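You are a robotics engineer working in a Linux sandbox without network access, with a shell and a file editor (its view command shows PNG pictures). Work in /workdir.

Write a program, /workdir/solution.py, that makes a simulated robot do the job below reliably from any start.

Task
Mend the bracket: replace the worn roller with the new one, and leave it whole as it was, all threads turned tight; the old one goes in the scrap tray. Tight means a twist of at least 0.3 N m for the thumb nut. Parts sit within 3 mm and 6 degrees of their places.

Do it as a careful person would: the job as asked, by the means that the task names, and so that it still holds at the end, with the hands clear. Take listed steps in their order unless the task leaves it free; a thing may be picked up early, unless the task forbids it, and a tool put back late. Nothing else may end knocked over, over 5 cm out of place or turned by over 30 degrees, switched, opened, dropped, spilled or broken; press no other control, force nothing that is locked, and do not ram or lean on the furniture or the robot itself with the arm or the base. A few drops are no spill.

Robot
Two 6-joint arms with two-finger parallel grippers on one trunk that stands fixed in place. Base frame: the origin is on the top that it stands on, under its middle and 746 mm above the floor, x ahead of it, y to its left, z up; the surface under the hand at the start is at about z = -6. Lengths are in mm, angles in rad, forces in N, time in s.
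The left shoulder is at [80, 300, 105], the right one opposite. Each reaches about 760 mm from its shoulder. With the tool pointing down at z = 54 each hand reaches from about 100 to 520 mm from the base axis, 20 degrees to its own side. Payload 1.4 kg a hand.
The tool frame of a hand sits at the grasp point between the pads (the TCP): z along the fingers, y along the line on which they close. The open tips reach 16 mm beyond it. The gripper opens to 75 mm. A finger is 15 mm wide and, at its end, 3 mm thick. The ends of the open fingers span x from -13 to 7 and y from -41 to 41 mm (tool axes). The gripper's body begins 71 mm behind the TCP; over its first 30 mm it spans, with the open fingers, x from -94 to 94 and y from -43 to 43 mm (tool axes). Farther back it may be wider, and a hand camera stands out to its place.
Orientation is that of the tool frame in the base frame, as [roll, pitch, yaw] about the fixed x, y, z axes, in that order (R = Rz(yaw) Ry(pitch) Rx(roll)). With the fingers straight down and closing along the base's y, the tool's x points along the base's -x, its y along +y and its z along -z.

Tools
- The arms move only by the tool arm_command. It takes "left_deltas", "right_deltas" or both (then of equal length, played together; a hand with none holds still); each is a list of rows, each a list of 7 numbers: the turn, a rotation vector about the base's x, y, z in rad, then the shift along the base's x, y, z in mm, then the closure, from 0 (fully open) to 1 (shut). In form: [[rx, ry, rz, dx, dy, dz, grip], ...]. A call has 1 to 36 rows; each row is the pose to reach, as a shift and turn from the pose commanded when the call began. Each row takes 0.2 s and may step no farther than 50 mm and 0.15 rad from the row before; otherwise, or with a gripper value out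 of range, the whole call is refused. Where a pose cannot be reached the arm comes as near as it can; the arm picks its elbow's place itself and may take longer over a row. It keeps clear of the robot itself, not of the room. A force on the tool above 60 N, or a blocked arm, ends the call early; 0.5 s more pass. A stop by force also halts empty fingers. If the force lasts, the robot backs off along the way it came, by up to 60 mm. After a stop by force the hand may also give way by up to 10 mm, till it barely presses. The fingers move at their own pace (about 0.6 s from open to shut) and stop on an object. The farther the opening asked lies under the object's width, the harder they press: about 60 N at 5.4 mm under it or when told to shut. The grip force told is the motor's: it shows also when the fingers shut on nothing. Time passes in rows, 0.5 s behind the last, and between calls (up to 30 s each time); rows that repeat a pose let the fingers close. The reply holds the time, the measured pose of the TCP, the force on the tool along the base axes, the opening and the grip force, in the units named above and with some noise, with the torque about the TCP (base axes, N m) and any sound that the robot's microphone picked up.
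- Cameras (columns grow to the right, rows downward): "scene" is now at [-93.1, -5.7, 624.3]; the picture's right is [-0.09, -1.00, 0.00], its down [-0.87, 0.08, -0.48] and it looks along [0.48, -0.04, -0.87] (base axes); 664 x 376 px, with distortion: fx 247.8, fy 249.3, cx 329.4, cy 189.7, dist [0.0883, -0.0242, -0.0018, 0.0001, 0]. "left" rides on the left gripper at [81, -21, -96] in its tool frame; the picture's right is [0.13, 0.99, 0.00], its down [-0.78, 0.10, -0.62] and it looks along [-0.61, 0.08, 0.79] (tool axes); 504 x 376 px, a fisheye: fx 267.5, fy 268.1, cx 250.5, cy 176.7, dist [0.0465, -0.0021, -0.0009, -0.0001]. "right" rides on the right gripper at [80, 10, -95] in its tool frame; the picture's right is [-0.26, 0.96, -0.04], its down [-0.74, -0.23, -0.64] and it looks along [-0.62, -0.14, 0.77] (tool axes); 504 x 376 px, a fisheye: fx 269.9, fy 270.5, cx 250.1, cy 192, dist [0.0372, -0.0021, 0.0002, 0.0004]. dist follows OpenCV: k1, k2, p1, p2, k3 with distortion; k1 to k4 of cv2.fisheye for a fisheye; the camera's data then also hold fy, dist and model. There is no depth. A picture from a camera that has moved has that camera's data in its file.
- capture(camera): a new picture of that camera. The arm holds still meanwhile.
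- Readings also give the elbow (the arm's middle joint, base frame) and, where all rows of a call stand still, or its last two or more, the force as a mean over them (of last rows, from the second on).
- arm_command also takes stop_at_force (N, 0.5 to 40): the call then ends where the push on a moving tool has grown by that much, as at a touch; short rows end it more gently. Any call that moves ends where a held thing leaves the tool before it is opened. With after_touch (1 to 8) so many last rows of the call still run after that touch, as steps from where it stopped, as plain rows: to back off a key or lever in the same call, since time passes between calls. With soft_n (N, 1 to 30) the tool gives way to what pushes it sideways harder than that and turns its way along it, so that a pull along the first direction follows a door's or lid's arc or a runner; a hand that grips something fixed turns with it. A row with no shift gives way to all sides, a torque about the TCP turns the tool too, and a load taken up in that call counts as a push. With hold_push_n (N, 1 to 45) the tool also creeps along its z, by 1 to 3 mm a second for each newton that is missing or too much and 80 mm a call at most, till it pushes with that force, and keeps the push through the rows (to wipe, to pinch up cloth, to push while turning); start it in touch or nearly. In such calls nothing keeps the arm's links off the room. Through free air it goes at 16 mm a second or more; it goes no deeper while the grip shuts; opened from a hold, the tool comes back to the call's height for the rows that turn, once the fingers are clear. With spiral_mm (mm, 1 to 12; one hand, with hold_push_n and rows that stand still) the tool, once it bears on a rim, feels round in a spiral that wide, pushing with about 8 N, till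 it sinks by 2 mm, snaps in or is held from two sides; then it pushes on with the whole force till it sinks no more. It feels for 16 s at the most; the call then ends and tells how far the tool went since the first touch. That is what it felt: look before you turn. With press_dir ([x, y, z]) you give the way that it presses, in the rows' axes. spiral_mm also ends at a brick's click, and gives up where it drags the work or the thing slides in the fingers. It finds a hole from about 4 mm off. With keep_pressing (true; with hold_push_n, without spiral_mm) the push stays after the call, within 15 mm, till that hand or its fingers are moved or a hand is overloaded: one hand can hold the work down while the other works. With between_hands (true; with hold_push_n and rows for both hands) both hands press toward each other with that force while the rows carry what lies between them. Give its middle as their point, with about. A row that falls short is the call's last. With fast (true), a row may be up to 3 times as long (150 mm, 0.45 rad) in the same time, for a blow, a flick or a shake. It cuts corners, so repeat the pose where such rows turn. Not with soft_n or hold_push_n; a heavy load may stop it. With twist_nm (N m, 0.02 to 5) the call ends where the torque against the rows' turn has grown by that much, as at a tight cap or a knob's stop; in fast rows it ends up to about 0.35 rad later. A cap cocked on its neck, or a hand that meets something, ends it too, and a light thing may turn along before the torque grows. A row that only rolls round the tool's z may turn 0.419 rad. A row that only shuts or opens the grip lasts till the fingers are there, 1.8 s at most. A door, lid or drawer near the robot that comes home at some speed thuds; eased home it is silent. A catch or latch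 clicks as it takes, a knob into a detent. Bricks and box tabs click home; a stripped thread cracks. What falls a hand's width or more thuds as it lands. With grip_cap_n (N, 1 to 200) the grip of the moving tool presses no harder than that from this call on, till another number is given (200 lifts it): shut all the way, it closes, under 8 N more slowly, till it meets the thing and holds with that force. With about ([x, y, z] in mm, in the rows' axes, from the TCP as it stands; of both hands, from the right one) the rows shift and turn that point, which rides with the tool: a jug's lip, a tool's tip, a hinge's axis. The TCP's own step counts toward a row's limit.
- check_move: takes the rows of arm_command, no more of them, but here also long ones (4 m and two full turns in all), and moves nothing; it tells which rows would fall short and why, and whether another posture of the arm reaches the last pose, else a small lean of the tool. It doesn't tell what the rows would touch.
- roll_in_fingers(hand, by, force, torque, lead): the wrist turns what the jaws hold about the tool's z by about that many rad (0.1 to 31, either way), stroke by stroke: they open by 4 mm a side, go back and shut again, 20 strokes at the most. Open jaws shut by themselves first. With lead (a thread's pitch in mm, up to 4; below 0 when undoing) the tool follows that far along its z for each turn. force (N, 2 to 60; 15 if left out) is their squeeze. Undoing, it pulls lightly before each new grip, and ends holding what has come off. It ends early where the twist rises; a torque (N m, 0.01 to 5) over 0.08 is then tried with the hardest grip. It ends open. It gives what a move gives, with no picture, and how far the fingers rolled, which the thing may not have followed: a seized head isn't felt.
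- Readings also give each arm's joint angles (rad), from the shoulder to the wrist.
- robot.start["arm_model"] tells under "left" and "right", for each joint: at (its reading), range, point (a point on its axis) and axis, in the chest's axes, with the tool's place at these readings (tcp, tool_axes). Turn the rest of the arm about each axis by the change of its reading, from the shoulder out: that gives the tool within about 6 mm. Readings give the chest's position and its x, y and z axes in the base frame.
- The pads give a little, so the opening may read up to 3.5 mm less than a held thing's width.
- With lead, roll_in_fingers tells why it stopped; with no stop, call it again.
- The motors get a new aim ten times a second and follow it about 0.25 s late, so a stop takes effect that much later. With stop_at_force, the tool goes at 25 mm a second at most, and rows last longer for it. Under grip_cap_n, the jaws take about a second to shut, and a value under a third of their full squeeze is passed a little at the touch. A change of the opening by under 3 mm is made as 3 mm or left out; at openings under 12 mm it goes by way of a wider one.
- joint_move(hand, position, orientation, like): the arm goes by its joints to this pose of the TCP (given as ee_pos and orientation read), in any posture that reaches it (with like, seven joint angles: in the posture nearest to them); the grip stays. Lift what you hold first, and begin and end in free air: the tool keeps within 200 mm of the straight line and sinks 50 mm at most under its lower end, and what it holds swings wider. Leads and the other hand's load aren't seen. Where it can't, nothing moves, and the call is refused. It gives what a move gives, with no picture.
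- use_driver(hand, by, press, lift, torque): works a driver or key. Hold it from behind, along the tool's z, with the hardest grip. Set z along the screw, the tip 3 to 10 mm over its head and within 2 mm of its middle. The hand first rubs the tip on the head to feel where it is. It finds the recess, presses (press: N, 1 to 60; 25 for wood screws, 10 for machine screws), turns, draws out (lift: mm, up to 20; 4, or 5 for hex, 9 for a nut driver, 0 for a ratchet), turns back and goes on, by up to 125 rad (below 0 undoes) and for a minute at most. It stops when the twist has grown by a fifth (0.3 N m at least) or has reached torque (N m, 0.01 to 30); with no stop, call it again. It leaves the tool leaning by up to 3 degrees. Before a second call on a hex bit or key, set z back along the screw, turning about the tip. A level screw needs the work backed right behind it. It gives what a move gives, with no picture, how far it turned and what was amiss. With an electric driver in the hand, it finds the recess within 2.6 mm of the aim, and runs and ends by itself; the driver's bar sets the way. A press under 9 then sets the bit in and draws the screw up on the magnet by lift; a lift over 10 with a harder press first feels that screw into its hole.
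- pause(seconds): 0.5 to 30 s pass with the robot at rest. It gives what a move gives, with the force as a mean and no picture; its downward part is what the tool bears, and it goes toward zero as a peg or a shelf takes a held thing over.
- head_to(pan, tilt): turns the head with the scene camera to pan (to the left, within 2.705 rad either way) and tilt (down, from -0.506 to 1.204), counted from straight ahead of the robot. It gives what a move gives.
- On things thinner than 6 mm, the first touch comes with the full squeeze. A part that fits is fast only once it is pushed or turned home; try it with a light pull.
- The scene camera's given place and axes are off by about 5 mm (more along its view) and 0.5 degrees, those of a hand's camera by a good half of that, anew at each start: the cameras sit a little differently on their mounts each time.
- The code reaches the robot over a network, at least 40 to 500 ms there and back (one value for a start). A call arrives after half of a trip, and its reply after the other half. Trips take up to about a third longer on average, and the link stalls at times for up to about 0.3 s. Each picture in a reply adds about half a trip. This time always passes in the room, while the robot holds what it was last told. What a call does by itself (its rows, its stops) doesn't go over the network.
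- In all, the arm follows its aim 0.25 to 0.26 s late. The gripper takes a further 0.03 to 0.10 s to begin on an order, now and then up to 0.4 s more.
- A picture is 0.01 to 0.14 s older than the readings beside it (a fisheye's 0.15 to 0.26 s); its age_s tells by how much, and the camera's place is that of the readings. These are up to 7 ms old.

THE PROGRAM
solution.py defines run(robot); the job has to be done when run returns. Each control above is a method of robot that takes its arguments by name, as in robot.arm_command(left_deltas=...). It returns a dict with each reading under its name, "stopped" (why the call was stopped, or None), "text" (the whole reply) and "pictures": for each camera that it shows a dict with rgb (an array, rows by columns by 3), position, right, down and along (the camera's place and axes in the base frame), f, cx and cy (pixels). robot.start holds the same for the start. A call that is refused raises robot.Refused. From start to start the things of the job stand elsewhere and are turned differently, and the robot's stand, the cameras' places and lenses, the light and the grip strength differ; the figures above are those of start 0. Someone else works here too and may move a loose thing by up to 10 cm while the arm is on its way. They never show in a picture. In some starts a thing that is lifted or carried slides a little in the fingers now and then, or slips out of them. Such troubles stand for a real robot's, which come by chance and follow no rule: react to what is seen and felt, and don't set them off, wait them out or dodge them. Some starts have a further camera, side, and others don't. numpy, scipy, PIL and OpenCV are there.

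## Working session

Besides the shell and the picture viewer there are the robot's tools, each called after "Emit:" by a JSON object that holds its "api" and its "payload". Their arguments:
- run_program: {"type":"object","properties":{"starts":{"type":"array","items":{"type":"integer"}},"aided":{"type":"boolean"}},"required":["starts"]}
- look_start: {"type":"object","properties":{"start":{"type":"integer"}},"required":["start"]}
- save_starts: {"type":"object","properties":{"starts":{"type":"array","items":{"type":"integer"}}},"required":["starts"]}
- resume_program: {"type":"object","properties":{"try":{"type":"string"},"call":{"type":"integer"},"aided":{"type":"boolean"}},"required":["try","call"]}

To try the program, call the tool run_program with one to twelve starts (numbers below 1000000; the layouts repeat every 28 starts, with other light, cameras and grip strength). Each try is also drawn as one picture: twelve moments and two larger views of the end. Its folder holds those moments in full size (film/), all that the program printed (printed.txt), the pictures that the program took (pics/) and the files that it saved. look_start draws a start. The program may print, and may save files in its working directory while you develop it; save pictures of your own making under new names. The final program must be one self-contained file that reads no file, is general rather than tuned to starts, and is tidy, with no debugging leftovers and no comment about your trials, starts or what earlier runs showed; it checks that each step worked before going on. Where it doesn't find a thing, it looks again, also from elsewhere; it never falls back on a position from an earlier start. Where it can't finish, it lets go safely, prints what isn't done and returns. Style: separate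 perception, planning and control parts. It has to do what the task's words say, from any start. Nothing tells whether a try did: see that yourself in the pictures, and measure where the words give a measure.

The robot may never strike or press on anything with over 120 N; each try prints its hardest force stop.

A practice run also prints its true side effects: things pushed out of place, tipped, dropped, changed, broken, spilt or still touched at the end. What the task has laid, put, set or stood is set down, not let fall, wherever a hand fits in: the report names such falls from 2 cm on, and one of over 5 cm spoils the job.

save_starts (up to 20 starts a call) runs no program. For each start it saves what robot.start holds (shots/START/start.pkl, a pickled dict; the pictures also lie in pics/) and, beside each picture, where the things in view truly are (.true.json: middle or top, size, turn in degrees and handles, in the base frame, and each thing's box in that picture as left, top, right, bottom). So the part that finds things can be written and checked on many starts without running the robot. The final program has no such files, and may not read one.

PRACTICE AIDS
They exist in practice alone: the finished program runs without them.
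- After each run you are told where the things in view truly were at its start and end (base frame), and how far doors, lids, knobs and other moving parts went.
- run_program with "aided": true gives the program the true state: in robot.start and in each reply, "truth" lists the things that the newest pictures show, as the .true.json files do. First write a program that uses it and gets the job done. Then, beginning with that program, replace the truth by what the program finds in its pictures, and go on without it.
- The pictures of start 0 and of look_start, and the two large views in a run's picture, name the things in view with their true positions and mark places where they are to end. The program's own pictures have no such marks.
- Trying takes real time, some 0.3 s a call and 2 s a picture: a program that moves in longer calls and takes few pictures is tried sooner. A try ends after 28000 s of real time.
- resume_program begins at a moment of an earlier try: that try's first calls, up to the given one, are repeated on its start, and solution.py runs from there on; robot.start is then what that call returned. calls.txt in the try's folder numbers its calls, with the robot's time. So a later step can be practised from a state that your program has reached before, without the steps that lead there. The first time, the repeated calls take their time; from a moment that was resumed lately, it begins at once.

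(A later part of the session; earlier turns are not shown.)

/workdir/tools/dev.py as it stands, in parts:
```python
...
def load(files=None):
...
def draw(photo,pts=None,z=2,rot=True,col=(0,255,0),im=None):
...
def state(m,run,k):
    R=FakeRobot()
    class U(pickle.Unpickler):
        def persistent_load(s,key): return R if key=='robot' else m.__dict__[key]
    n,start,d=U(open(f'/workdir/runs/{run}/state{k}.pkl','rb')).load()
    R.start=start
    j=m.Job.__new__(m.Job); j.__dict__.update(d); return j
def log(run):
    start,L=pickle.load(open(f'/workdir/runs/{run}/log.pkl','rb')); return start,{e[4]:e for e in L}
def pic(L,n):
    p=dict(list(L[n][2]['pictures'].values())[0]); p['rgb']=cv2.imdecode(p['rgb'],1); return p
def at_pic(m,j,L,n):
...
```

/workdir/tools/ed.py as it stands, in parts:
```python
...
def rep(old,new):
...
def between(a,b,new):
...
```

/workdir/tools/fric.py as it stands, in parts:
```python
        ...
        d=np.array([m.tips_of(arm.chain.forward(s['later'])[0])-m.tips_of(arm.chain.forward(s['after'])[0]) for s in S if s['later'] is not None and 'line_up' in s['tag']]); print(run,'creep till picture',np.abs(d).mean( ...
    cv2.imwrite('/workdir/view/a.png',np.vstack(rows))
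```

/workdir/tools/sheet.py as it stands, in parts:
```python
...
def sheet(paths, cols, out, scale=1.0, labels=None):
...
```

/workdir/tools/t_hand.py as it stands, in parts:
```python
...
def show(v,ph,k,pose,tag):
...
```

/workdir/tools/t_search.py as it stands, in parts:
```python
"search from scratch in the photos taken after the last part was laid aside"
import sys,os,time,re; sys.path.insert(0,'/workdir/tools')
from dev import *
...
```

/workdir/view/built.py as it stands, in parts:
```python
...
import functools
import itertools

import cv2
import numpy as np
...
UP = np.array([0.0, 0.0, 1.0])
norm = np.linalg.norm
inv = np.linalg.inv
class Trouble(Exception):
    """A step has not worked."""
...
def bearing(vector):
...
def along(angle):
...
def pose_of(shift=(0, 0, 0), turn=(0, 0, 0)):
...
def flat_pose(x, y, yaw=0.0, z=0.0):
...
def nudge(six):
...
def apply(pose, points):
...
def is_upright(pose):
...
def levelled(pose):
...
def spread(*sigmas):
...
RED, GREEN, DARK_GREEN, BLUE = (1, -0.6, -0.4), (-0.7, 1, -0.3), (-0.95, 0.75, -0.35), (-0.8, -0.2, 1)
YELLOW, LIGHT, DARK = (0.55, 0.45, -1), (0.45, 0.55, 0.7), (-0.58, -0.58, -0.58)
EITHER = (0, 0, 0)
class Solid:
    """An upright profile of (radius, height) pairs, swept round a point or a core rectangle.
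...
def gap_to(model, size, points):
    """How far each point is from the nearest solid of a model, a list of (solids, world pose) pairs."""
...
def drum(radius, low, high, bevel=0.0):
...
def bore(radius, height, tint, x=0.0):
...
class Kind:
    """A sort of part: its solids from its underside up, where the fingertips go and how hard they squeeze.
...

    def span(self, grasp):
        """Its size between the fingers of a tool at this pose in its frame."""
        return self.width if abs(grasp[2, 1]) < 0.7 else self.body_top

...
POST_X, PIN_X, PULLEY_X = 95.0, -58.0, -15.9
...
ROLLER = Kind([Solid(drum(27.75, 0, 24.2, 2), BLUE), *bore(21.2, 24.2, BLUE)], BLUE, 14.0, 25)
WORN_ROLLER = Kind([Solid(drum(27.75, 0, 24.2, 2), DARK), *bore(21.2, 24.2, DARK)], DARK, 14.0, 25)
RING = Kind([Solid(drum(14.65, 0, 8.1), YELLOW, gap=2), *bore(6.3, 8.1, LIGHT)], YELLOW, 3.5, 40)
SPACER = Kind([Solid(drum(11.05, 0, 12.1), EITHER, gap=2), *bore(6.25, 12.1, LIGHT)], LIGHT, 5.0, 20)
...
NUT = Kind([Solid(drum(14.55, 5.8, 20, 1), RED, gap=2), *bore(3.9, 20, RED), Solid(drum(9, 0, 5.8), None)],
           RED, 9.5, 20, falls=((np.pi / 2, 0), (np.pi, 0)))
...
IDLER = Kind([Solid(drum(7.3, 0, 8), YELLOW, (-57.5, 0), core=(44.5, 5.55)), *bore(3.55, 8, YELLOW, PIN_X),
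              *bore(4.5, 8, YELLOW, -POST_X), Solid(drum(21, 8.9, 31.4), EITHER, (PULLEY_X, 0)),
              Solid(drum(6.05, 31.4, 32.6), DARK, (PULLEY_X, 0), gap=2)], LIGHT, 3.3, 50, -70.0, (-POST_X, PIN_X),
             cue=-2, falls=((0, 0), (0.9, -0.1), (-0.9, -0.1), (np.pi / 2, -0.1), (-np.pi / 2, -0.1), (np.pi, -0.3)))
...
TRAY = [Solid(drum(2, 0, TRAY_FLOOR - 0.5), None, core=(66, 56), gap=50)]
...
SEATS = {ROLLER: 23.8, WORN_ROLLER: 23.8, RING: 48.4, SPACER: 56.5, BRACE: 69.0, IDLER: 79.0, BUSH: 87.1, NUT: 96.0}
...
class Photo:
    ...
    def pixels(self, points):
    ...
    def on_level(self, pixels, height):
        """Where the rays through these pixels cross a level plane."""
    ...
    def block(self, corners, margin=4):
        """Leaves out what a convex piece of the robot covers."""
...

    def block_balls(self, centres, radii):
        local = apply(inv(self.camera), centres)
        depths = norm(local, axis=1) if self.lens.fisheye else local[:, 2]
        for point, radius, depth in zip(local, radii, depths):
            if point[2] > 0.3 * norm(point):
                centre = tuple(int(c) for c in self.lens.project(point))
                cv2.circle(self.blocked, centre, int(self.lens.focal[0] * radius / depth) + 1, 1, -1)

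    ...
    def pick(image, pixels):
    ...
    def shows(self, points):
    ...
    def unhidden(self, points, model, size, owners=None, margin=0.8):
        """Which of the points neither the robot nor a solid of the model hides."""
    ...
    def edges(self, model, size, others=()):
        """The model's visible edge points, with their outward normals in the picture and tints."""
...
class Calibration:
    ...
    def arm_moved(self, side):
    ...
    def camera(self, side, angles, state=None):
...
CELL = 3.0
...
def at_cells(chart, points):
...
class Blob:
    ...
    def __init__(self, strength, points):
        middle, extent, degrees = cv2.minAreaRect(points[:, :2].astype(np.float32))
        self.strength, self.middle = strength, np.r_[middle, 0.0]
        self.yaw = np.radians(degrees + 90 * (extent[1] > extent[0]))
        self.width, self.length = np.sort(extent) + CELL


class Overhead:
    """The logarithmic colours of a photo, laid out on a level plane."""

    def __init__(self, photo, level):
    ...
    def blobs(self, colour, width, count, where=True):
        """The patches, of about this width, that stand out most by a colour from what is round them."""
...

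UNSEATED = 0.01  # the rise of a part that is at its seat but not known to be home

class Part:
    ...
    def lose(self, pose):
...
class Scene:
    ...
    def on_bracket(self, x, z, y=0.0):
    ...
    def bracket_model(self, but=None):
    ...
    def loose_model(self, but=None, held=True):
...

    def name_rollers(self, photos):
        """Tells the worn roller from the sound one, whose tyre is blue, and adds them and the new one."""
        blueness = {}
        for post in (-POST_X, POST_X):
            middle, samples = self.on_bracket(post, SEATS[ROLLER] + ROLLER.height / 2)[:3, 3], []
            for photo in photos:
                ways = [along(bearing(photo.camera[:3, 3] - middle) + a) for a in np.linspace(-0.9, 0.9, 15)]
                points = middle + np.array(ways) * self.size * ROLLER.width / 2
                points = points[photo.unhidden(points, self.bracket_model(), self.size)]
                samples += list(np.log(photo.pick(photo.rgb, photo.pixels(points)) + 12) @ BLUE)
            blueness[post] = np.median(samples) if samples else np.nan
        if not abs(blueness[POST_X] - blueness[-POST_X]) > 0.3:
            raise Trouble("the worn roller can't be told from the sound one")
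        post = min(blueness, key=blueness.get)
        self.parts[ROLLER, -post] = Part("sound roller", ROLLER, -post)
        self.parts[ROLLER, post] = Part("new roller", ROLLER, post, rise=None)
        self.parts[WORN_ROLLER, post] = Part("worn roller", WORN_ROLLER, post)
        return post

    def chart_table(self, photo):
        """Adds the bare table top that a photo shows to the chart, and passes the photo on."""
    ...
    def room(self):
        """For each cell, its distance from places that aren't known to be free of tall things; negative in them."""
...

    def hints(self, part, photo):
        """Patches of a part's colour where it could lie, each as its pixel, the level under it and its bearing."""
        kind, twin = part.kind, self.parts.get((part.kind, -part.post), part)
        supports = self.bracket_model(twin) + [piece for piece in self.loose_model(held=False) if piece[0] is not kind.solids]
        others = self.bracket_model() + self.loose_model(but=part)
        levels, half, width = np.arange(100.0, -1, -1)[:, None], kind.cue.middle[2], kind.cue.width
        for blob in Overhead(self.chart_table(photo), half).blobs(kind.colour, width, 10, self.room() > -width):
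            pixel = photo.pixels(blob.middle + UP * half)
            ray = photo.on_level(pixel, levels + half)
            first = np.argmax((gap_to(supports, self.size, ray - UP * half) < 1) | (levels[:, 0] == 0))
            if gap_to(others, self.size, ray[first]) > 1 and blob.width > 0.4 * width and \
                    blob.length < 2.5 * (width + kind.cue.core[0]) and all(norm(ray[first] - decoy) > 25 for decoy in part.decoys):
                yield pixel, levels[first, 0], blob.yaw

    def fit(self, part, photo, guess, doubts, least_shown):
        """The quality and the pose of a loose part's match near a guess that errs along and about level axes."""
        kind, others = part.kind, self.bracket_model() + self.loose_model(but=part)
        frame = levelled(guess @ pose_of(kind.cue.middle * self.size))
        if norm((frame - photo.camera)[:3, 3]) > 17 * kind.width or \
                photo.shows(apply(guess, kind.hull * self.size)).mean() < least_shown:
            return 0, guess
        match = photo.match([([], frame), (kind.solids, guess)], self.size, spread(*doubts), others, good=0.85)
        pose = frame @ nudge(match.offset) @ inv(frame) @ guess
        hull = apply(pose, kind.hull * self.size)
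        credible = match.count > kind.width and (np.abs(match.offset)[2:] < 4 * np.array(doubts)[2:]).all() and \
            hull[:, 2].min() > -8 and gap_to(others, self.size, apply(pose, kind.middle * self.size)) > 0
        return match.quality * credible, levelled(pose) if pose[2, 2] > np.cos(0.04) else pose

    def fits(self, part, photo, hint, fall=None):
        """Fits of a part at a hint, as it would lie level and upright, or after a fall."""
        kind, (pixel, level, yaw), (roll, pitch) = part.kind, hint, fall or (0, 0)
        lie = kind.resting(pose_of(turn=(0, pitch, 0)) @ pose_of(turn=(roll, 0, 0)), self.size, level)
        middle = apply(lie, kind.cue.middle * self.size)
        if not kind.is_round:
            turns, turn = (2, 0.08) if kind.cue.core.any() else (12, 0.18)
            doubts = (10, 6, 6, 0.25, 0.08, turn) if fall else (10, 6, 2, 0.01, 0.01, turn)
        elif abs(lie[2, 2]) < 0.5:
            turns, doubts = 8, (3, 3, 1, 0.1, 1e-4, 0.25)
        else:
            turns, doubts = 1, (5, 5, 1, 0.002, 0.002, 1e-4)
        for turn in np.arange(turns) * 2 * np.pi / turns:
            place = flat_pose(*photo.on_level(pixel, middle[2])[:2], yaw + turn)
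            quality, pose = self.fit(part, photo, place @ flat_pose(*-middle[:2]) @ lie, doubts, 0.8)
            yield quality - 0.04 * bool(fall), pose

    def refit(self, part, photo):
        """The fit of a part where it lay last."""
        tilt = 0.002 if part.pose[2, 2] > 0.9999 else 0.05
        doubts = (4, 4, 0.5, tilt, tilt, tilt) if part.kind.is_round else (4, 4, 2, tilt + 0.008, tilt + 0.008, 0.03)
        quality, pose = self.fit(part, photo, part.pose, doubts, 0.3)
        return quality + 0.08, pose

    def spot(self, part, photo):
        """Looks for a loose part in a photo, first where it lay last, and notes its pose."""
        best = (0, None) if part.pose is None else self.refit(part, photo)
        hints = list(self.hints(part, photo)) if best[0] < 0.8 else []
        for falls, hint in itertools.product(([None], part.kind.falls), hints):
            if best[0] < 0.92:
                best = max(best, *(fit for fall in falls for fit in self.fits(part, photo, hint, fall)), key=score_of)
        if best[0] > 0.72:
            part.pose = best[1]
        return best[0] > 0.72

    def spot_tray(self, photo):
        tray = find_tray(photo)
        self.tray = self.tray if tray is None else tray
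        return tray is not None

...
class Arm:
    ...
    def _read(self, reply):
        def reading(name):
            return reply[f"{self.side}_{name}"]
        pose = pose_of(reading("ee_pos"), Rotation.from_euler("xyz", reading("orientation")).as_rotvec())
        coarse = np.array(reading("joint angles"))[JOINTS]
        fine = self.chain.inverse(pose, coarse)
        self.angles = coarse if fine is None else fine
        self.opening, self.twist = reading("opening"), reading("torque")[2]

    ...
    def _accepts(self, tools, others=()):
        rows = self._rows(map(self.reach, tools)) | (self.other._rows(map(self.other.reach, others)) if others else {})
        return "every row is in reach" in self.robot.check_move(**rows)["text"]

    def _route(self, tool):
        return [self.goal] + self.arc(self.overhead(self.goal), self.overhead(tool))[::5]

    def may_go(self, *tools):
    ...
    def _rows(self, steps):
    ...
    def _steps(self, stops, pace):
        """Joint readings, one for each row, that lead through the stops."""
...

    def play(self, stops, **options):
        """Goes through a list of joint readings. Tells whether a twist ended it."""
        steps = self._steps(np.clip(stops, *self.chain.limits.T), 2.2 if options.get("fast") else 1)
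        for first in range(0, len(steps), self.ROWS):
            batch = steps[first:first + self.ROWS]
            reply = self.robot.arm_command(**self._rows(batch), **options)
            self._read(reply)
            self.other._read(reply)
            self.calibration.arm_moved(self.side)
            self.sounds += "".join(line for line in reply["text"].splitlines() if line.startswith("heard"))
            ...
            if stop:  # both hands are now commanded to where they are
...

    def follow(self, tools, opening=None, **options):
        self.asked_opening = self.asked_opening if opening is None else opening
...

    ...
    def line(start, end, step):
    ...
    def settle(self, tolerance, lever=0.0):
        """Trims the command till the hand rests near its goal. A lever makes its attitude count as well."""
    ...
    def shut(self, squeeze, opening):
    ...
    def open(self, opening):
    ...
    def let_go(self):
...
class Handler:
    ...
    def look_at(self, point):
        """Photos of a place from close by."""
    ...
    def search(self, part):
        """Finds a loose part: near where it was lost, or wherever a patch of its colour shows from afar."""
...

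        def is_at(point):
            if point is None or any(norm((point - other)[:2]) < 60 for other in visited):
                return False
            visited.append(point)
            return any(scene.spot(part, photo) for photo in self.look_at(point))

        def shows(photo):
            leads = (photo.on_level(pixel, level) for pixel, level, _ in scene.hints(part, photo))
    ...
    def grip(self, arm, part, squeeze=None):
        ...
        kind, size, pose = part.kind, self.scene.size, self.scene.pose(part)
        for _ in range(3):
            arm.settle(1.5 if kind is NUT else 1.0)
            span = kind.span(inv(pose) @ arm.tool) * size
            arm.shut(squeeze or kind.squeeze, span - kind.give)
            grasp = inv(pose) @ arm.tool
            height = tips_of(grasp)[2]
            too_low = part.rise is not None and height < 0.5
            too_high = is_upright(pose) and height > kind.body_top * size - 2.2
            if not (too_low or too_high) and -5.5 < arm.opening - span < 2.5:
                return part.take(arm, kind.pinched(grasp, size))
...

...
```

```bash
cd /workdir && cat > /tmp/e2.py <<'E'
import sys; sys.path.insert(0,'/workdir/tools')
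from ed import *
rep('WORN_ROLLER = Kind([Solid(drum(27.75, 0, 24.2, 2), DARK),','WORN_ROLLER = Kind([Solid(drum(27.75, 0, 24.2, 2), EITHER),')
rep('''    def block_balls(self''','''    def without(self, hulls):
        """This photo with what some clouds of points cover left out."""
        photo = copy.copy(self)
        photo.blocked = self.blocked.copy()
        for hull in hulls:
            shown = hull[self.shows(hull)]
            if len(shown) > 2:
                photo.block(hull[::len(hull) // 30 + 1], 2)
        return photo

    def block_balls(self''')
rep('''            shown = hull[self.shows(hull)]
            if len(shown) > 2:
''','''            if self.shows(hull).any():
''')
between('''    def name_rollers(''','''        if not abs(blueness[POST_X]''','''    def blueness(self, pose, photos):
        """How blue the tyre of a roller at this pose looks."""
        samples = []
        for photo in photos:
            eye = apply(inv(pose), photo.camera[:3, 3])
            band = [along(bearing(eye) + a) * 25 + UP * np.clip(eye[2], 6, 18) for a in np.linspace(-0.9, 0.9, 15)]
            points = apply(pose, np.array(band) * self.size)
            points = points[photo.unhidden(points, self.bracket_model(), self.size)]
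            samples += list(np.log(photo.pick(photo.rgb, photo.pixels(points)) + 12) @ BLUE)
        return np.median(samples) if samples else np.nan

    def name_rollers(self, photos):
        """Tells the worn roller from the sound one, whose tyre is blue, and adds them and the new one."""
        blueness = {post: self.blueness(self.on_bracket(post, SEATS[ROLLER]), photos) for post in (-POST_X, POST_X)}
''')
between('''    def hints(self''','''    def fits(self''','''    def hints(self, part, photo):
        """Patches of a part's colour where it could lie, each as its pixel, the level under it and its bearing."""
        kind, supports = part.kind, self.bracket_model() + [(TRAY, self.tray)] * (self.tray is not None)
        levels, half, width = np.arange(100.0, -1, -1)[:, None], kind.cue.middle[2], kind.cue.width
        alike = [apply(self.pose(other), other.kind.hull * self.size) for other in self.parts.values()
                 if other is not part and other.kind.shows(kind.colour) and self.pose(other) is not None]
        overhead = Overhead(self.chart_table(photo).without(alike), half)
        for blob in overhead.blobs(kind.colour, width, 8, self.room() > -width):
            pixel = photo.pixels(blob.middle + UP * half)
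            ray = photo.on_level(pixel, levels + half)
            first = np.argmax((gap_to(supports, self.size, ray - UP * half) < 1) | (levels[:, 0] == 0))
            if 0.4 * width < blob.width and blob.length < 2.5 * (width + kind.cue.core[0]) and \\
                    gap_to(supports, self.size, ray[first]) > 1 and \\
                    all(norm(ray[first] - decoy) > 25 for decoy in part.decoys):
                yield pixel, levels[first, 0], blob.yaw

    def could_lie(self, part, pose, others):
        """Whether a part at this pose rests on something, and isn't sunk into it."""
        hull = apply(pose, part.kind.hull * self.size)
        return -8 < np.minimum(hull[:, 2], gap_to(others, self.size, hull)).min() < 7 and \\
            gap_to(others, self.size, apply(pose, part.kind.middle * self.size)) > 0

    def fit(self, part, photo, guess, doubts, least_shown):
        """The quality and the pose of a loose part's match near a guess that errs along and about level axes."""
        kind, others = part.kind, self.bracket_model() + self.loose_model(but=part)
        frame = levelled(guess @ pose_of(kind.cue.middle * self.size))
        if norm((frame - photo.camera)[:3, 3]) > 17 * kind.width or \\
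                photo.shows(apply(guess, kind.hull * self.size)).mean() < least_shown:
            return 0, guess
        sight = np.linspace(apply(guess, kind.hull[::8] * self.size), photo.camera[:3, 3], 20)
        near = [([solid], pose) for solids, pose in others for solid in solids
                if gap_to([([solid], pose)], self.size, sight).min() < 25]
        match = photo.match([([], frame), (kind.solids, guess)], self.size, spread(*doubts), near, good=0.85)
        pose = frame @ nudge(match.offset) @ inv(frame) @ guess
        credible = match.count > kind.width and (np.abs(match.offset) < 4 * np.array(doubts))[2:].all()
        if kind in (ROLLER, WORN_ROLLER):
            credible &= (self.blueness(pose, [photo]) > 0.25) == (kind is ROLLER)
        quality = match.quality * (credible and self.could_lie(part, pose, others))
        return quality, levelled(pose) if pose[2, 2] > np.cos(0.04) else pose

''')
between('''    def refit(self''','''    def spot_tray(''','''    def confirm(self, part, photo):
        """The pose of a part near where it lay last; None if it isn't there."""
        tilt = 0.002 if part.pose[2, 2] > 0.9999 else 0.05
        doubts = (4, 4, 0.5, tilt, tilt, tilt) if part.kind.is_round else (4, 4, 2, tilt + 0.008, tilt + 0.008, 0.03)
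        quality, pose = self.fit(part, photo, part.pose, doubts, 0.3)
        return pose if quality > (0.55 if part.kind.is_round else 0.62) else None

    def discover(self, part, photo):
        """The pose of a part anywhere in a photo; None if it doesn't show."""
        best, hints = (0.72, None), list(self.hints(part, photo))[:4]
        for falls, hint in itertools.product(([None], part.kind.falls), hints):
            if best[0] < 0.9:
                best = max(best, *(fit for fall in falls for fit in self.fits(part, photo, hint, fall)), key=score_of)
        return best[1]

    def spot(self, part, photo):
        """Looks for a loose part in a photo, first where it lay last, and notes its pose."""
        pose = None if part.pose is None else self.confirm(part, photo)
        pose = self.discover(part, photo) if pose is None else pose
        part.pose = part.pose if pose is None else pose
        return pose is not None

''')
rep('''    def span(self, grasp):''','''    def shows(self, colour):
        return max(np.dot(colour, self.colour), np.dot(colour, self.solids[0].tint)) > 0.2

    def span(self, grasp):''')
# arm
between('''        rows = self._rows(map(self.reach, tools)) |''','''        return "every row is in reach"''','''        try:
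            rows = self._rows(map(self.reach, tools))
            rows.update(self.other._rows(map(self.other.reach, others)) if others else {})
        except Trouble:
            return False
''')
rep('''        self.opening, self.twist = reading("opening"), reading("torque")[2]''','''        self.opening, self.squeeze, self.twist = reading("opening"), reading("grip_force"), reading("torque")[2]''')
between('''    def play(self''','''    def follow(self''','''    def _command(self, steps, options):
        """Makes one call of the robot, and tells why it was stopped."""
        reply = self.robot.arm_command(**self._rows(steps), **options)
        self._read(reply)
        self.other._read(reply)
        self.calibration.arm_moved(self.side)
        self.sounds += "".join(line for line in reply["text"].splitlines() if line.startswith("heard"))
        self.aim, self.fell_short, part = steps[-1], "out of reach" in reply["text"], self.load
        if reply["stopped"]:  # both hands are now commanded to where they are
            self.aim, self.other.aim = self.angles, self.other.angles
        if part and (self.squeeze < 0.35 or self.opening < part.span * self.calibration.size - 7):
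            self.goal = self.tool
            part.lose(self.tool @ part.grip)
            self.let_go()
            raise Trouble(f"the {part.name} slipped out of the fingers")
        return reply["stopped"] or ""

    def play(self, stops, **options):
        """Goes through a list of joint readings. Tells whether a twist ended it."""
        steps = list(np.clip(stops, *self.chain.limits.T))
        while steps:
            steps = self._steps(steps, 2.2 if options.get("fast") else 1)
            stop, done = self._command(steps[:self.ROWS], options), self.ROWS
            if "left the tool" in stop:  # this is also told of a soft part that only gives way
                done = int(re.search(r"\\d+", stop)[0]) - 1
            elif stop:
                self.goal = self.tool
                if "twist" in stop or "torque" in stop:
                    return True
                raise Trouble(f"the {self.side} arm was {stop}")
            steps = steps[done:]
        return False

''')
rep('import itertools\n','import itertools\nimport re\n')
between('''        for _ in range(3):
            arm.settle(1.5 if kind is NUT''','''            grasp = inv(pose) @ arm.tool
''','''        for more in (0.0, 0.5, 1.0):
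            arm.settle(1.5 if kind is NUT else 1.0)
            span = kind.span(inv(pose) @ arm.tool) * size
            arm.shut(squeeze or kind.squeeze, span - kind.give - more)
''')
rep('''            if not (too_low or too_high) and -5.5 < arm.opening - span < 2.5:''','''            if not (too_low or too_high) and -5.5 < arm.opening - span < 2.5 and arm.squeeze > 1:''')
between('''        def is_at(point):''','''        def shows(photo):''','''        def is_at(point):
            if point is None or len(visited) > 6 or any(norm((point - other)[:2]) < 60 for other in visited):
                return False
            visited.append(point)
            return any(scene.spot(part, photo) for photo in self.look_at(point))

''')
E
python /tmp/e2.py; cat tools/t_search.py
```

```text
"search from scratch in the photos taken after the last part was laid aside"
import sys,os,time,re; sys.path.insert(0,'/workdir/tools')
from dev import *
m=load(); from built import *
tot={}
for run in sys.argv[1:]:
    if not os.path.exists(f'runs/{run}/state11.pkl'): continue
    s,L=log(run); j=state(m,run,10); sc=j.scene; sc.bracket_found=True; T=open(f'runs/{run}/trace.txt').read()
    n0=int(re.search(r'== step 10 .* call (\d+)',T)[1]); n=[int(x) for x in re.findall(r' (\d+) spot retaining ring True',T) if int(x)>n0][0]
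    ph=at_pic(m,j,L,n); out=[]
    for part in sc.parts.values():
        if part.pose is None or part.kind is WORN_ROLLER: continue
        was=part.pose; k=part.kind; pts=apply(was,k.hull*sc.size); vis=(ph.shows(pts)&(ph.pick(ph.rgb,ph.pixels(pts)).sum(1)>8)).mean(); d=norm(was[:3,3]-ph.camera[:3,3])
        part.pose=None; t=time.time(); ok=sc.spot(part,ph); t=time.time()-t
        r='none' if not ok else 'FALSE' if norm((part.pose-was)[:2,3])>18 else 'ok' if part.pose[2,2]>0.99 else 'LIE'
        if r=='none' and vis>0.85 and d<15*k.width and d<330: r='MISS'
        tot.setdefault(part.name,{}).setdefault(r,[]).append(t)
        if r.isupper(): out.append((part.name,r,round(float(vis),2),round(d),None if not ok else (part.pose[:3,3]-was[:3,3]).round().tolist()+[round(float(part.pose[2,2]),2)]))
        part.pose=was
    if out: print(run,n,out)
for k,v in tot.items(): print(k,{r:(len(t),round(float(np.mean(t)),1)) for r,t in v.items()})
```

```bash
cd /workdir && python - <<'E'
import sys; sys.path.insert(0,'/workdir/tools')
from ed import *
rep('''done = int(re.search(r"\\d+", stop)[0]) - 1''','''done = max(1, int(re.search(r"\\d+", stop)[0]) - 1)''')
s=open('/workdir/tools/dev.py').read()
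s=s.replace("j.__dict__.update(d); return j","""j.__dict__.update(d)
    for p in j.scene.parts.values():
        for k,v in dict(last_at=None,is_askew=False,holes={p.post+x for x in p.kind.holes}).items(): p.__dict__.setdefault(k,v)
    j.planner.__dict__.setdefault('failed_presses',[])
    return j""")
open('/workdir/tools/dev.py','w').write(s)
E
cat > tools/t_worn.py <<'E'
"discover each loose part in the many photos of a long search"
import sys,os,time,re; sys.path.insert(0,'/workdir/tools')
from dev import *
m=load(); from built import *
run,a,b,step=sys.argv[1],*map(int,sys.argv[2:5]); s,L=log(run); j=state(m,run,8); sc=j.scene
w=sc.parts[WORN_ROLLER,j.post]; w.rise=None; w.pose=flat_pose(*map(float,sys.argv[5:7]),0,4); tot={}
for n in [n for n in sorted(L) if a<=n<=b and L[n][0]=='capture' and L[n][1]['camera'] in('left','right')][::step]:
    ph=at_pic(m,j,L,n)
    for part in sc.parts.values():
        if part.pose is None: continue
        was=part.pose; k=part.kind; pts=apply(was,k.hull*sc.size); vis=ph.unhidden(pts,sc.bracket_model(),sc.size).mean(); d=norm(was[:3,3]-ph.camera[:3,3])
        part.pose=None; t=time.time(); ok=sc.spot(part,ph); t=time.time()-t
        r='none' if not ok else 'FALSE' if norm((part.pose-was)[:2,3])>25 else 'ok' if part.pose[2,2]>0.99 else 'LIE'
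        if r=='none' and vis>0.95 and d<15*k.width and d<350: r='MISS'
        tot.setdefault(part.name,{}).setdefault(r,[]).append(t)
        if r.isupper(): print(n,L[n][1]['camera'],part.name,r,round(float(vis),2),round(d),None if not ok else (part.pose[:3,3]).round().tolist()+[round(float(part.pose[2,2]),2)],flush=True)
        part.pose=was
for k,v in tot.items(): print(k,{r:(len(t),round(float(np.mean(t)),1)) for r,t in v.items()})
E
time (timeout 560 python tools/t_worn.py 021_start43 434 700 5 398 259 > /tmp/p1.txt 2>&1 & timeout 560 python tools/t_worn.py 021_start104 526 640 3 533 200 > /tmp/p2.txt 2>&1; wait); cat /tmp/p1.txt /tmp/p2.txt
```

```text
493 right spacer MISS 1.0 330 None
584 right spacer MISS 1.0 292 None
584 right worn roller FALSE 0.0 586 [349.0, -324.0, 23.0, 0.27]
677 left idler arm FALSE 1.0 691 [370.0, 502.0, 26.0, 0.64]
retaining ring {'none': (14, 0.6), 'ok': (3, 0.6)}
spacer {'none': (14, 0.6), 'MISS': (2, 1.1), 'ok': (1, 0.4)}
bush {'none': (29, 0.3), 'ok': (5, 0.4)}
thumb nut {'none': (26, 0.4), 'ok': (8, 0.3)}
axle brace {'none': (14, 4.8), 'ok': (3, 0.9)}
idler arm {'none': (12, 12.5), 'ok': (4, 13.2), 'FALSE': (1, 3.5)}
new roller {'none': (12, 3.4), 'ok': (5, 0.8)}
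worn roller {'ok': (3, 5.1), 'none': (13, 4.0), 'FALSE': (1, 6.0)}
526 left worn roller MISS 1.0 182 None
536 left worn roller MISS 1.0 275 None
546 left worn roller MISS 1.0 277 None
556 right axle brace FALSE 0.0 353 [-11.0, -613.0, 13.0, 0.66]
582 right spacer MISS 1.0 261 None
582 right axle brace LIE 0.58 318 [329.0, -417.0, 13.0, -0.21]
628 right new roller FALSE 1.0 276 [422.0, -509.0, 3.0, 1.0]
638 right new roller FALSE 1.0 266 [419.0, -509.0, 2.0, 1.0]
retaining ring {'none': (9, 0.8), 'ok': (4, 1.4)}
spacer {'none': (11, 1.0), 'MISS': (1, 0.3), 'ok': (1, 1.0)}
bush {'none': (22, 0.7), 'ok': (4, 0.3)}
thumb nut {'none': (19, 0.5), 'ok': (7, 1.5)}
axle brace {'none': (8, 3.3), 'FALSE': (1, 3.1), 'ok': (3, 0.5), 'LIE': (1, 4.1)}
idler arm {'none': (12, 14.2), 'ok': (1, 7.0)}
new roller {'none': (7, 2.6), 'ok': (4, 2.9), 'FALSE': (2, 0.3)}
worn roller {'MISS': (3, 3.6), 'none': (10, 4.2)}
real	7m19.872s
user	12m18.772s
sys	0m50.710s
```

```bash
cd /workdir && python - <<'E'
import sys; sys.path.insert(0,'/workdir/tools')
from ed import *
rep('''YELLOW, LIGHT, DARK = (0.55, 0.45, -1), (0.45, 0.55, 0.7), (-0.58, -0.58, -0.58)''','''YELLOW, LIGHT, DARK, DRAB = (0.55, 0.45, -1), (0.45, 0.55, 0.7), (-0.58, -0.58, -0.58), (-1.3, 0.2, -0.3)''')
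rep('*bore(21.2, 24.2, DARK)], DARK, 14.0, 25)','*bore(21.2, 24.2, DARK)], DRAB, 14.0, 25)')
E
cat > tools/t_disc.py <<'E'
"t_disc.py run:n:name ... hints and best fit"
import sys,os,time,re; sys.path.insert(0,'/workdir/tools')
from dev import *
m=load(); from built import *
ims=[];cache={}
for a in sys.argv[1:]:
    run,n,name=a.split(':'); n=int(n)
    if run not in cache: cache[run]=log(run)
    s,L=cache[run]; j=state(m,run,8); sc=j.scene; w=sc.parts[WORN_ROLLER,j.post]; w.rise=None
    ph=at_pic(m,j,L,n); part=[p for p in sc.parts.values() if name in p.name and not p.seated][0]; was=part.pose; part.pose=None
    H=list(sc.hints(part,ph)); res=[]
    for h in H[:6]: res.append([round(float(max(f[0] for fall in falls for f in sc.fits(part,ph,h,fall))),2) for falls in ([None],part.kind.falls)])
    pose=sc.discover(part,ph); print(a,res)
    im=draw(ph,None if pose is None else ph.edges([(part.kind.solids,pose)],sc.size)[0],z=1,rot=False)
    for k,h in enumerate(H): cv2.circle(im,tuple(int(x) for x in h[0]),4+2*k,(0,0,255),1)
    if was is not None: cv2.circle(im,tuple(int(x) for x in ph.pixels(was[:3,3])),22,(255,0,0),1)
    ims.append(cv2.rotate(im,cv2.ROTATE_180))
sheet(ims,3,'/workdir/view/a.png',1.0,sys.argv[1:])
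E
python tools/t_disc.py 021_start104:582:spacer 021_start43:584:spacer 021_start43:677:idler 021_start104:556:brace 021_start104:582:brace 021_start104:536:worn
```

```text
021_start104:582:spacer [[0.0, -0.04]]
021_start43:584:spacer [[0.29, 0.27]]
021_start43:677:idler [[0.0, -0.04], [0.0, 0.73], [0.0, -0.04]]
021_start104:556:brace [[0.0, -0.04], [0.45, 0.61], [0.45, 0.81], [0.0, -0.04], [0.47, 0.81]]
021_start104:582:brace [[0.7, 0.72], [0.0, -0.04], [0.32, -0.04], [0.25, 0.21]]
021_start104:536:worn [[0.92, 0.42], [0.26, 0.52], [0.0, -0.04], [0.37, 0.45]]
```

View /workdir/view/a.png

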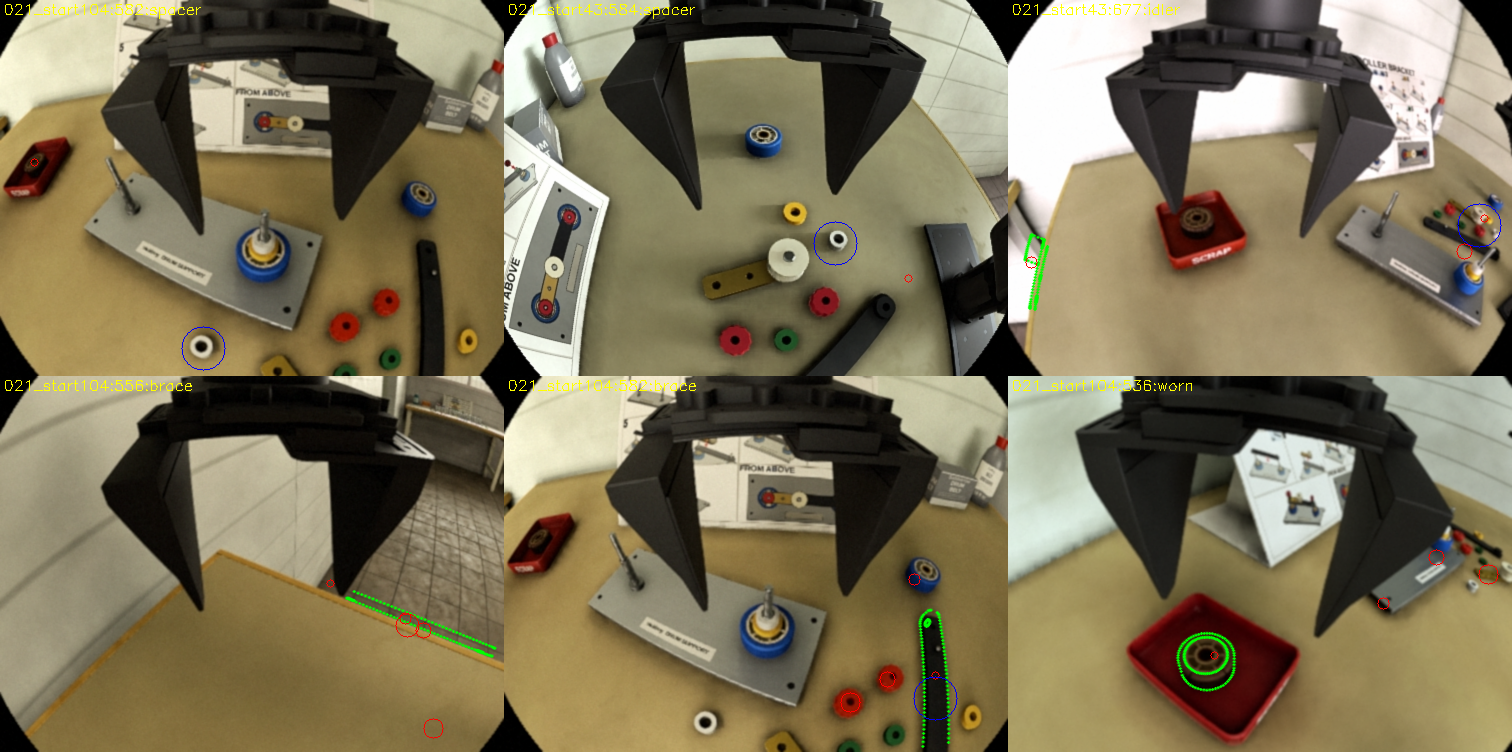

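```bash
cd /workdir && cat > /tmp/d.py <<'E'
import sys,os,time,re; sys.path.insert(0,'/workdir/tools')
from dev import *
m=load(); from built import *
for run,n in (('021_start104',582),('021_start43',584)):
    s,L=log(run); j=state(m,run,8); sc=j.scene; ph=at_pic(m,j,L,n); part=sc.parts[SPACER,j.post]; print(part.pose[:3,3]); part.pose=None
    t=time.time()
    for b in Overhead(sc.chart_table(ph),6).blobs(LIGHT,22,20,sc.room()>-22): print(round(float(b.strength),2),b.middle.round(),round(b.width),round(b.length))
    print(time.time()-t)
import cProfile,pstats
part=sc.parts[IDLER,0]; part.pose=None
cProfile.run('print(sc.discover(part,ph))','/tmp/prof'); pstats.Stats('/tmp/prof').sort_stats('cumtime').print_stats(16)
E
python /tmp/d.py | cut -c1-140
```

```text
[ 299.85 -186.1    -1.91]
1.78 [536. 319.   0.] 42 102
1.27 [540. 237.   0.] 45 51
1.27 [462. 207.   0.] 29 79
0.9 [615. 281.   0.] 39 53
0.9 [ 330. -392.    0.] 29 116
0.83 [ 590. -246.    0.] 24 165
0.81 [ 422. -236.    0.] 24 30
0.71 [ 313. -451.    0.] 19 63
0.69 [ 729. -636.    0.] 27 105
0.56 [539. 238.   0.] 52 58
0.54 [491. 197.   0.] 75 128
0.54 [ 337. -370.    0.] 76 125
0.52 [ 385. -138.    0.] 21 102
0.44 [585.  38.   0.] 9 26
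0.42 [ 297. -220.    0.] 33 42
0.42 [ 300. -186.    0.] 21 21
0.36 [ 302. -292.    0.] 30 36
0.36 [579. 291.   0.] 69 171
0.33 [ 512. -470.    0.] 36 44
0.32 [ 431. -224.    0.] 63 150
0.360795259475708
[ 240.18 -389.81    0.45]
1.11 [ 296. -368.    0.] 42 48
1.05 [ 547. -375.    0.] 84 293
0.89 [ 186. -254.    0.] 36 105
0.74 [   5. -364.    0.] 30 60
0.55 [ 313. -266.    0.] 39 138
0.38 [ -24. -389.    0.] 37 141
0.37 [ 323. -290.    0.] 77 159
0.36 [ 177. -259.    0.] 50 125
0.35 [ 156. -341.    0.] 33 39
0.34 [ 728. -561.    0.] 24 145
0.33 [ 236. -393.    0.] 22 22
0.33 [ 309. -293.    0.] 85 197
0.31 [ 326. -562.    0.] 36 54
0.28 [ 570. -404.    0.] 103 305
0.2 [ -70. -547.    0.] 23 56
0.18 [ -51. -714.    0.] 37 83
0.17 [ 328. -303.    0.] 125 316
0.15 [ -24. -414.    0.] 73 177
0.14 [ 284. -331.    0.] 136 304
0.13 [ 726. -704.    0.] 19 63
0.3402090072631836
[[  -0.94    0.34    0.    284.92]
 [  -0.34   -0.94   -0.   -366.31]
 [  -0.      0.      1.     -0.36]
 [   0.      0.      0.      1.  ]]
Mon Jan  4 21:40:55 2027    /tmp/prof

         897615 function calls (897593 primitive calls) in 3.288 seconds

   Ordered by: cumulative time
   List reduced from 325 to 16 due to restriction <16>

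   ncalls  tottime  percall  cumtime  percall filename:lineno(function)
        1    0.000    0.000    3.288    3.288 {built-in method builtins.exec}
        1    0.000    0.000    3.287    3.287 <string>:1(<module>)
        1    0.000    0.000    3.287    3.287 /workdir/view/built.py:1050(discover)
       26    0.000    0.000    2.993    0.115 /workdir/view/built.py:1055(<genexpr>)
       26    0.000    0.000    2.993    0.115 /workdir/view/built.py:1026(fits)
       24    0.002    0.000    2.989    0.125 /workdir/view/built.py:1008(fit)
       19    0.000    0.000    2.901    0.153 /workdir/view/built.py:518(match)
       19    0.001    0.000    2.901    0.153 /workdir/view/built.py:509(match_edges)
       18    0.306    0.017    2.027    0.113 /workdir/view/built.py:467(guesses)
    16975    0.861    0.000    0.861    0.000 {method 'reduce' of 'numpy.ufunc' objects}
       45    0.020    0.000    0.826    0.018 /workdir/view/built.py:491(refine)
     2952    0.005    0.000    0.679    0.000 /workdir/view/built.py:363(pixels)
      242    0.003    0.000    0.667    0.003 /workdir/view/built.py:520(edges_at)
      242    0.035    0.000    0.664    0.003 /workdir/view/built.py:418(edges)
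     6877    0.004    0.000    0.599    0.000 {method 'sum' of 'numpy.ndarray' objects}
```

```bash
cd /workdir && cat > /tmp/e3.py <<'E'
import sys; sys.path.insert(0,'/workdir/tools')
from ed import *
rep('''        self.width, self.length = np.sort(extent) + CELL
''','''        self.width, self.length = np.sort(extent) + CELL

    def likeness(self, solid):
        ratios = np.array([self.length, self.width]) / (2 * (solid.radius + solid.core))
        return np.sqrt(self.strength) * np.minimum(ratios, 1 / ratios).prod()
''')
between('''    def hints(self''','''    def could_lie(''','''    def hints(self, part, photo):
        """Patches that look like a part, each as its pixel, the level under it and its bearing."""
        kind, supports = part.kind, self.bracket_model() + [(TRAY, self.tray)] * (self.tray is not None)
        levels, half = np.arange(100.0, -1, -1)[:, None], kind.cue.middle[2]
        alike = [apply(self.pose(other), other.kind.hull * self.size) for other in self.parts.values()
                 if other is not part and other.kind.shows(kind.colour) and self.pose(other) is not None]
        overhead = Overhead(self.chart_table(photo).without(alike), half)
        blobs = overhead.blobs(kind.colour, kind.cue.width, 30, self.room() > -kind.cue.width)
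        for blob in sorted(blobs, key=lambda blob: -blob.likeness(kind.cue)):
            pixel = photo.pixels(blob.middle + UP * half)
            ray = photo.on_level(pixel, levels + half)
            first = np.argmax((gap_to(supports, self.size, ray - UP * half) < 1) | (levels[:, 0] == 0))
            if blob.likeness(kind.cue) > 0.2 and gap_to(supports, self.size, ray[first]) > 1 and \\
                    all(norm(ray[first] - decoy) > 25 for decoy in part.decoys):
                yield pixel, levels[first, 0], blob.yaw

''')
rep('yield quality - 0.04 * bool(fall), pose','yield quality - 0.06 * bool(fall), pose')
between('''    def confirm(self''','''    def spot_tray(''','''    def refit(self, part, photo):
        """The fit of a part near where it lay last, which needs less proof than a new find."""
        tilt = 0.002 if part.pose[2, 2] > 0.9999 else 0.05
        doubts = (4, 4, 0.5, tilt, tilt, tilt) if part.kind.is_round else (4, 4, 2, tilt + 0.008, tilt + 0.008, 0.03)
        quality, pose = self.fit(part, photo, part.pose, doubts, 0.3)
        return quality + (0.17 if part.kind.is_round else 0.1) * is_upright(pose), pose

    def spot(self, part, photo):
        """Looks for a loose part in a photo, first where it lay last, and notes its pose."""
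        best = (0, None) if part.pose is None else self.refit(part, photo)
        if best[0] < FOUND or not is_upright(best[1]):
            hints, room = list(itertools.islice(self.hints(part, photo), 4)), self.room()
            for falls, hint in itertools.product(([None], part.kind.falls), hints):
                fits = (fit for fall in falls if best[0] < 0.9 for fit in self.fits(part, photo, hint, fall))
                best = max([best, *(fit for fit in fits if at_cells(room, fit[1][:3, 3]) > -part.kind.width / 3)],
                           key=score_of)
        if best[0] >= FOUND:
            part.pose = best[1]
        return best[0] >= FOUND

''')
rep('''UNSEATED = 0.01 ''','''FOUND = 0.72  # the share of a part's edges that has to show in a picture
UNSEATED = 0.01 ''')
E
python /tmp/e3.py; cat tools/t_spot.py | head -30; time (timeout 560 python tools/t_worn.py 021_start43 434 700 4 398 259 > /tmp/p1.txt 2>&1 & timeout 560 python tools/t_worn.py 021_start104 526 620 2 533 200 > /tmp/p2.txt 2>&1; wait); cat /tmp/p1.txt /tmp/p2.txt
```

```text
import sys; sys.path.insert(0,'/workdir/tools')
from dev import *
m=load(); S=pickle.load(open('/workdir/view/spots.pkl','rb'))
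if len(sys.argv)>1: exec(open(sys.argv[1]).read(),m.__dict__)
res={}
for s in S:
    v=s['view']; P=dict(s['pic']); P['rgb']=cv2.imdecode(P['rgb'],1); ph=m.Photo(P,v['camera']); ph.blocked=np.unpackbits(v['blocked']).reshape(ph.blocked.shape); k=getattr(m,s['kind'])
    def f(w):
        r=ph.match([(k.solids,w['pose'])],w['size'],m.spread(3,3,.5,.002,.002,1e-4 if k.is_round else .03),(),good=0); return r.quality*(r.count>0.9*k.width),np.linalg.norm(r.offset[:3])
    res.setdefault(s['kind'],[]).append((*f(v),max([f(w)[0] for w in s['false']]+[0]),s['run'][4:]+':'+str(s['n'])))
for k,r in res.items():
    q=np.array([x[:3] for x in r]); print(k,len(r),'q',np.percentile(q[:,0],[0,5,25,50]),'shift',np.percentile(q[:,1],[50,95]),'false',np.sort(q[:,2])[-3:],[x[3] for x in sorted(r)[:2]])
464 right new roller MISS 1.0 267 None
479 left axle brace FALSE 0.0 645 [235.0, 9.0, 18.0, 0.59]
479 left worn roller MISS 1.0 266 None
544 left axle brace FALSE 0.0 657 [673.0, 455.0, 14.0, -0.93]
581 right spacer MISS 1.0 252 None
608 left axle brace FALSE 0.0 559 [688.0, 264.0, 19.0, -0.84]
608 left worn roller MISS 1.0 268 None
623 right new roller MISS 1.0 274 None
566 right new roller MISS 1.0 297 None
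598 right new roller MISS 1.0 268 None
retaining ring {'none': (11, 0.8), 'ok': (5, 1.0)}
spacer {'none': (13, 1.2), 'ok': (3, 1.6)}
bush {'none': (27, 0.8), 'ok': (5, 0.4)}
thumb nut {'none': (23, 0.4), 'ok': (9, 1.0)}
axle brace {'none': (13, 3.5), 'ok': (3, 2.6)}
idler arm {'none': (15, 16.5), 'ok': (1, 34.4)}
new roller {'none': (14, 2.1), 'MISS': (2, 4.3)}
worn roller {'ok': (4, 4.4), 'none': (12, 4.6)}
real	9m20.023s
user	16m53.152s
sys	1m3.027s
```

```bash
cd /workdir && ls && wc -l src/*.py && ls runs 2>/dev/null | tail; ls tools
```

```text
__pycache__
pics
runs
shots
solution.py
src
start0
tools
view
   109 src/a_geometry.py
   103 src/b_shapes.py
    83 src/c_parts.py
   274 src/d_photo.py
   155 src/e_calib.py
    88 src/f_overhead.py
   303 src/g_scene.py
   293 src/h_plan.py
   238 src/m_arm.py
   574 src/n_job.py
  2220 total
020_start36
020_start38
020_start39
020_start40
020_start43
020_start98
021_start104
021_start36
021_start39
021_start43
aims.py
build.sh
cam.py
dev.py
ed.py
exp1.py
exp2.py
exp3.py
exp_base.py
expx.py
fingerfit.py
fits.py
fric.py
geo1.py
geo2.py
geo3.py
kin.py
kinerr.py
kinerr2.py
model.py
onetry.py
plot.py
rec.py
sheet.py
show.py
spotset.py
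t_calib.py
t_disc.py
t_find.py
t_hand.py
t_hint.py
t_hold.py
t_lag.py
t_post.py
t_reach.py
t_search.py
t_shape.py
t_spot.py
t_stiff.py
t_worn.py
tr.sh
truth.py
vs.py
why.sh
zoom.py
```

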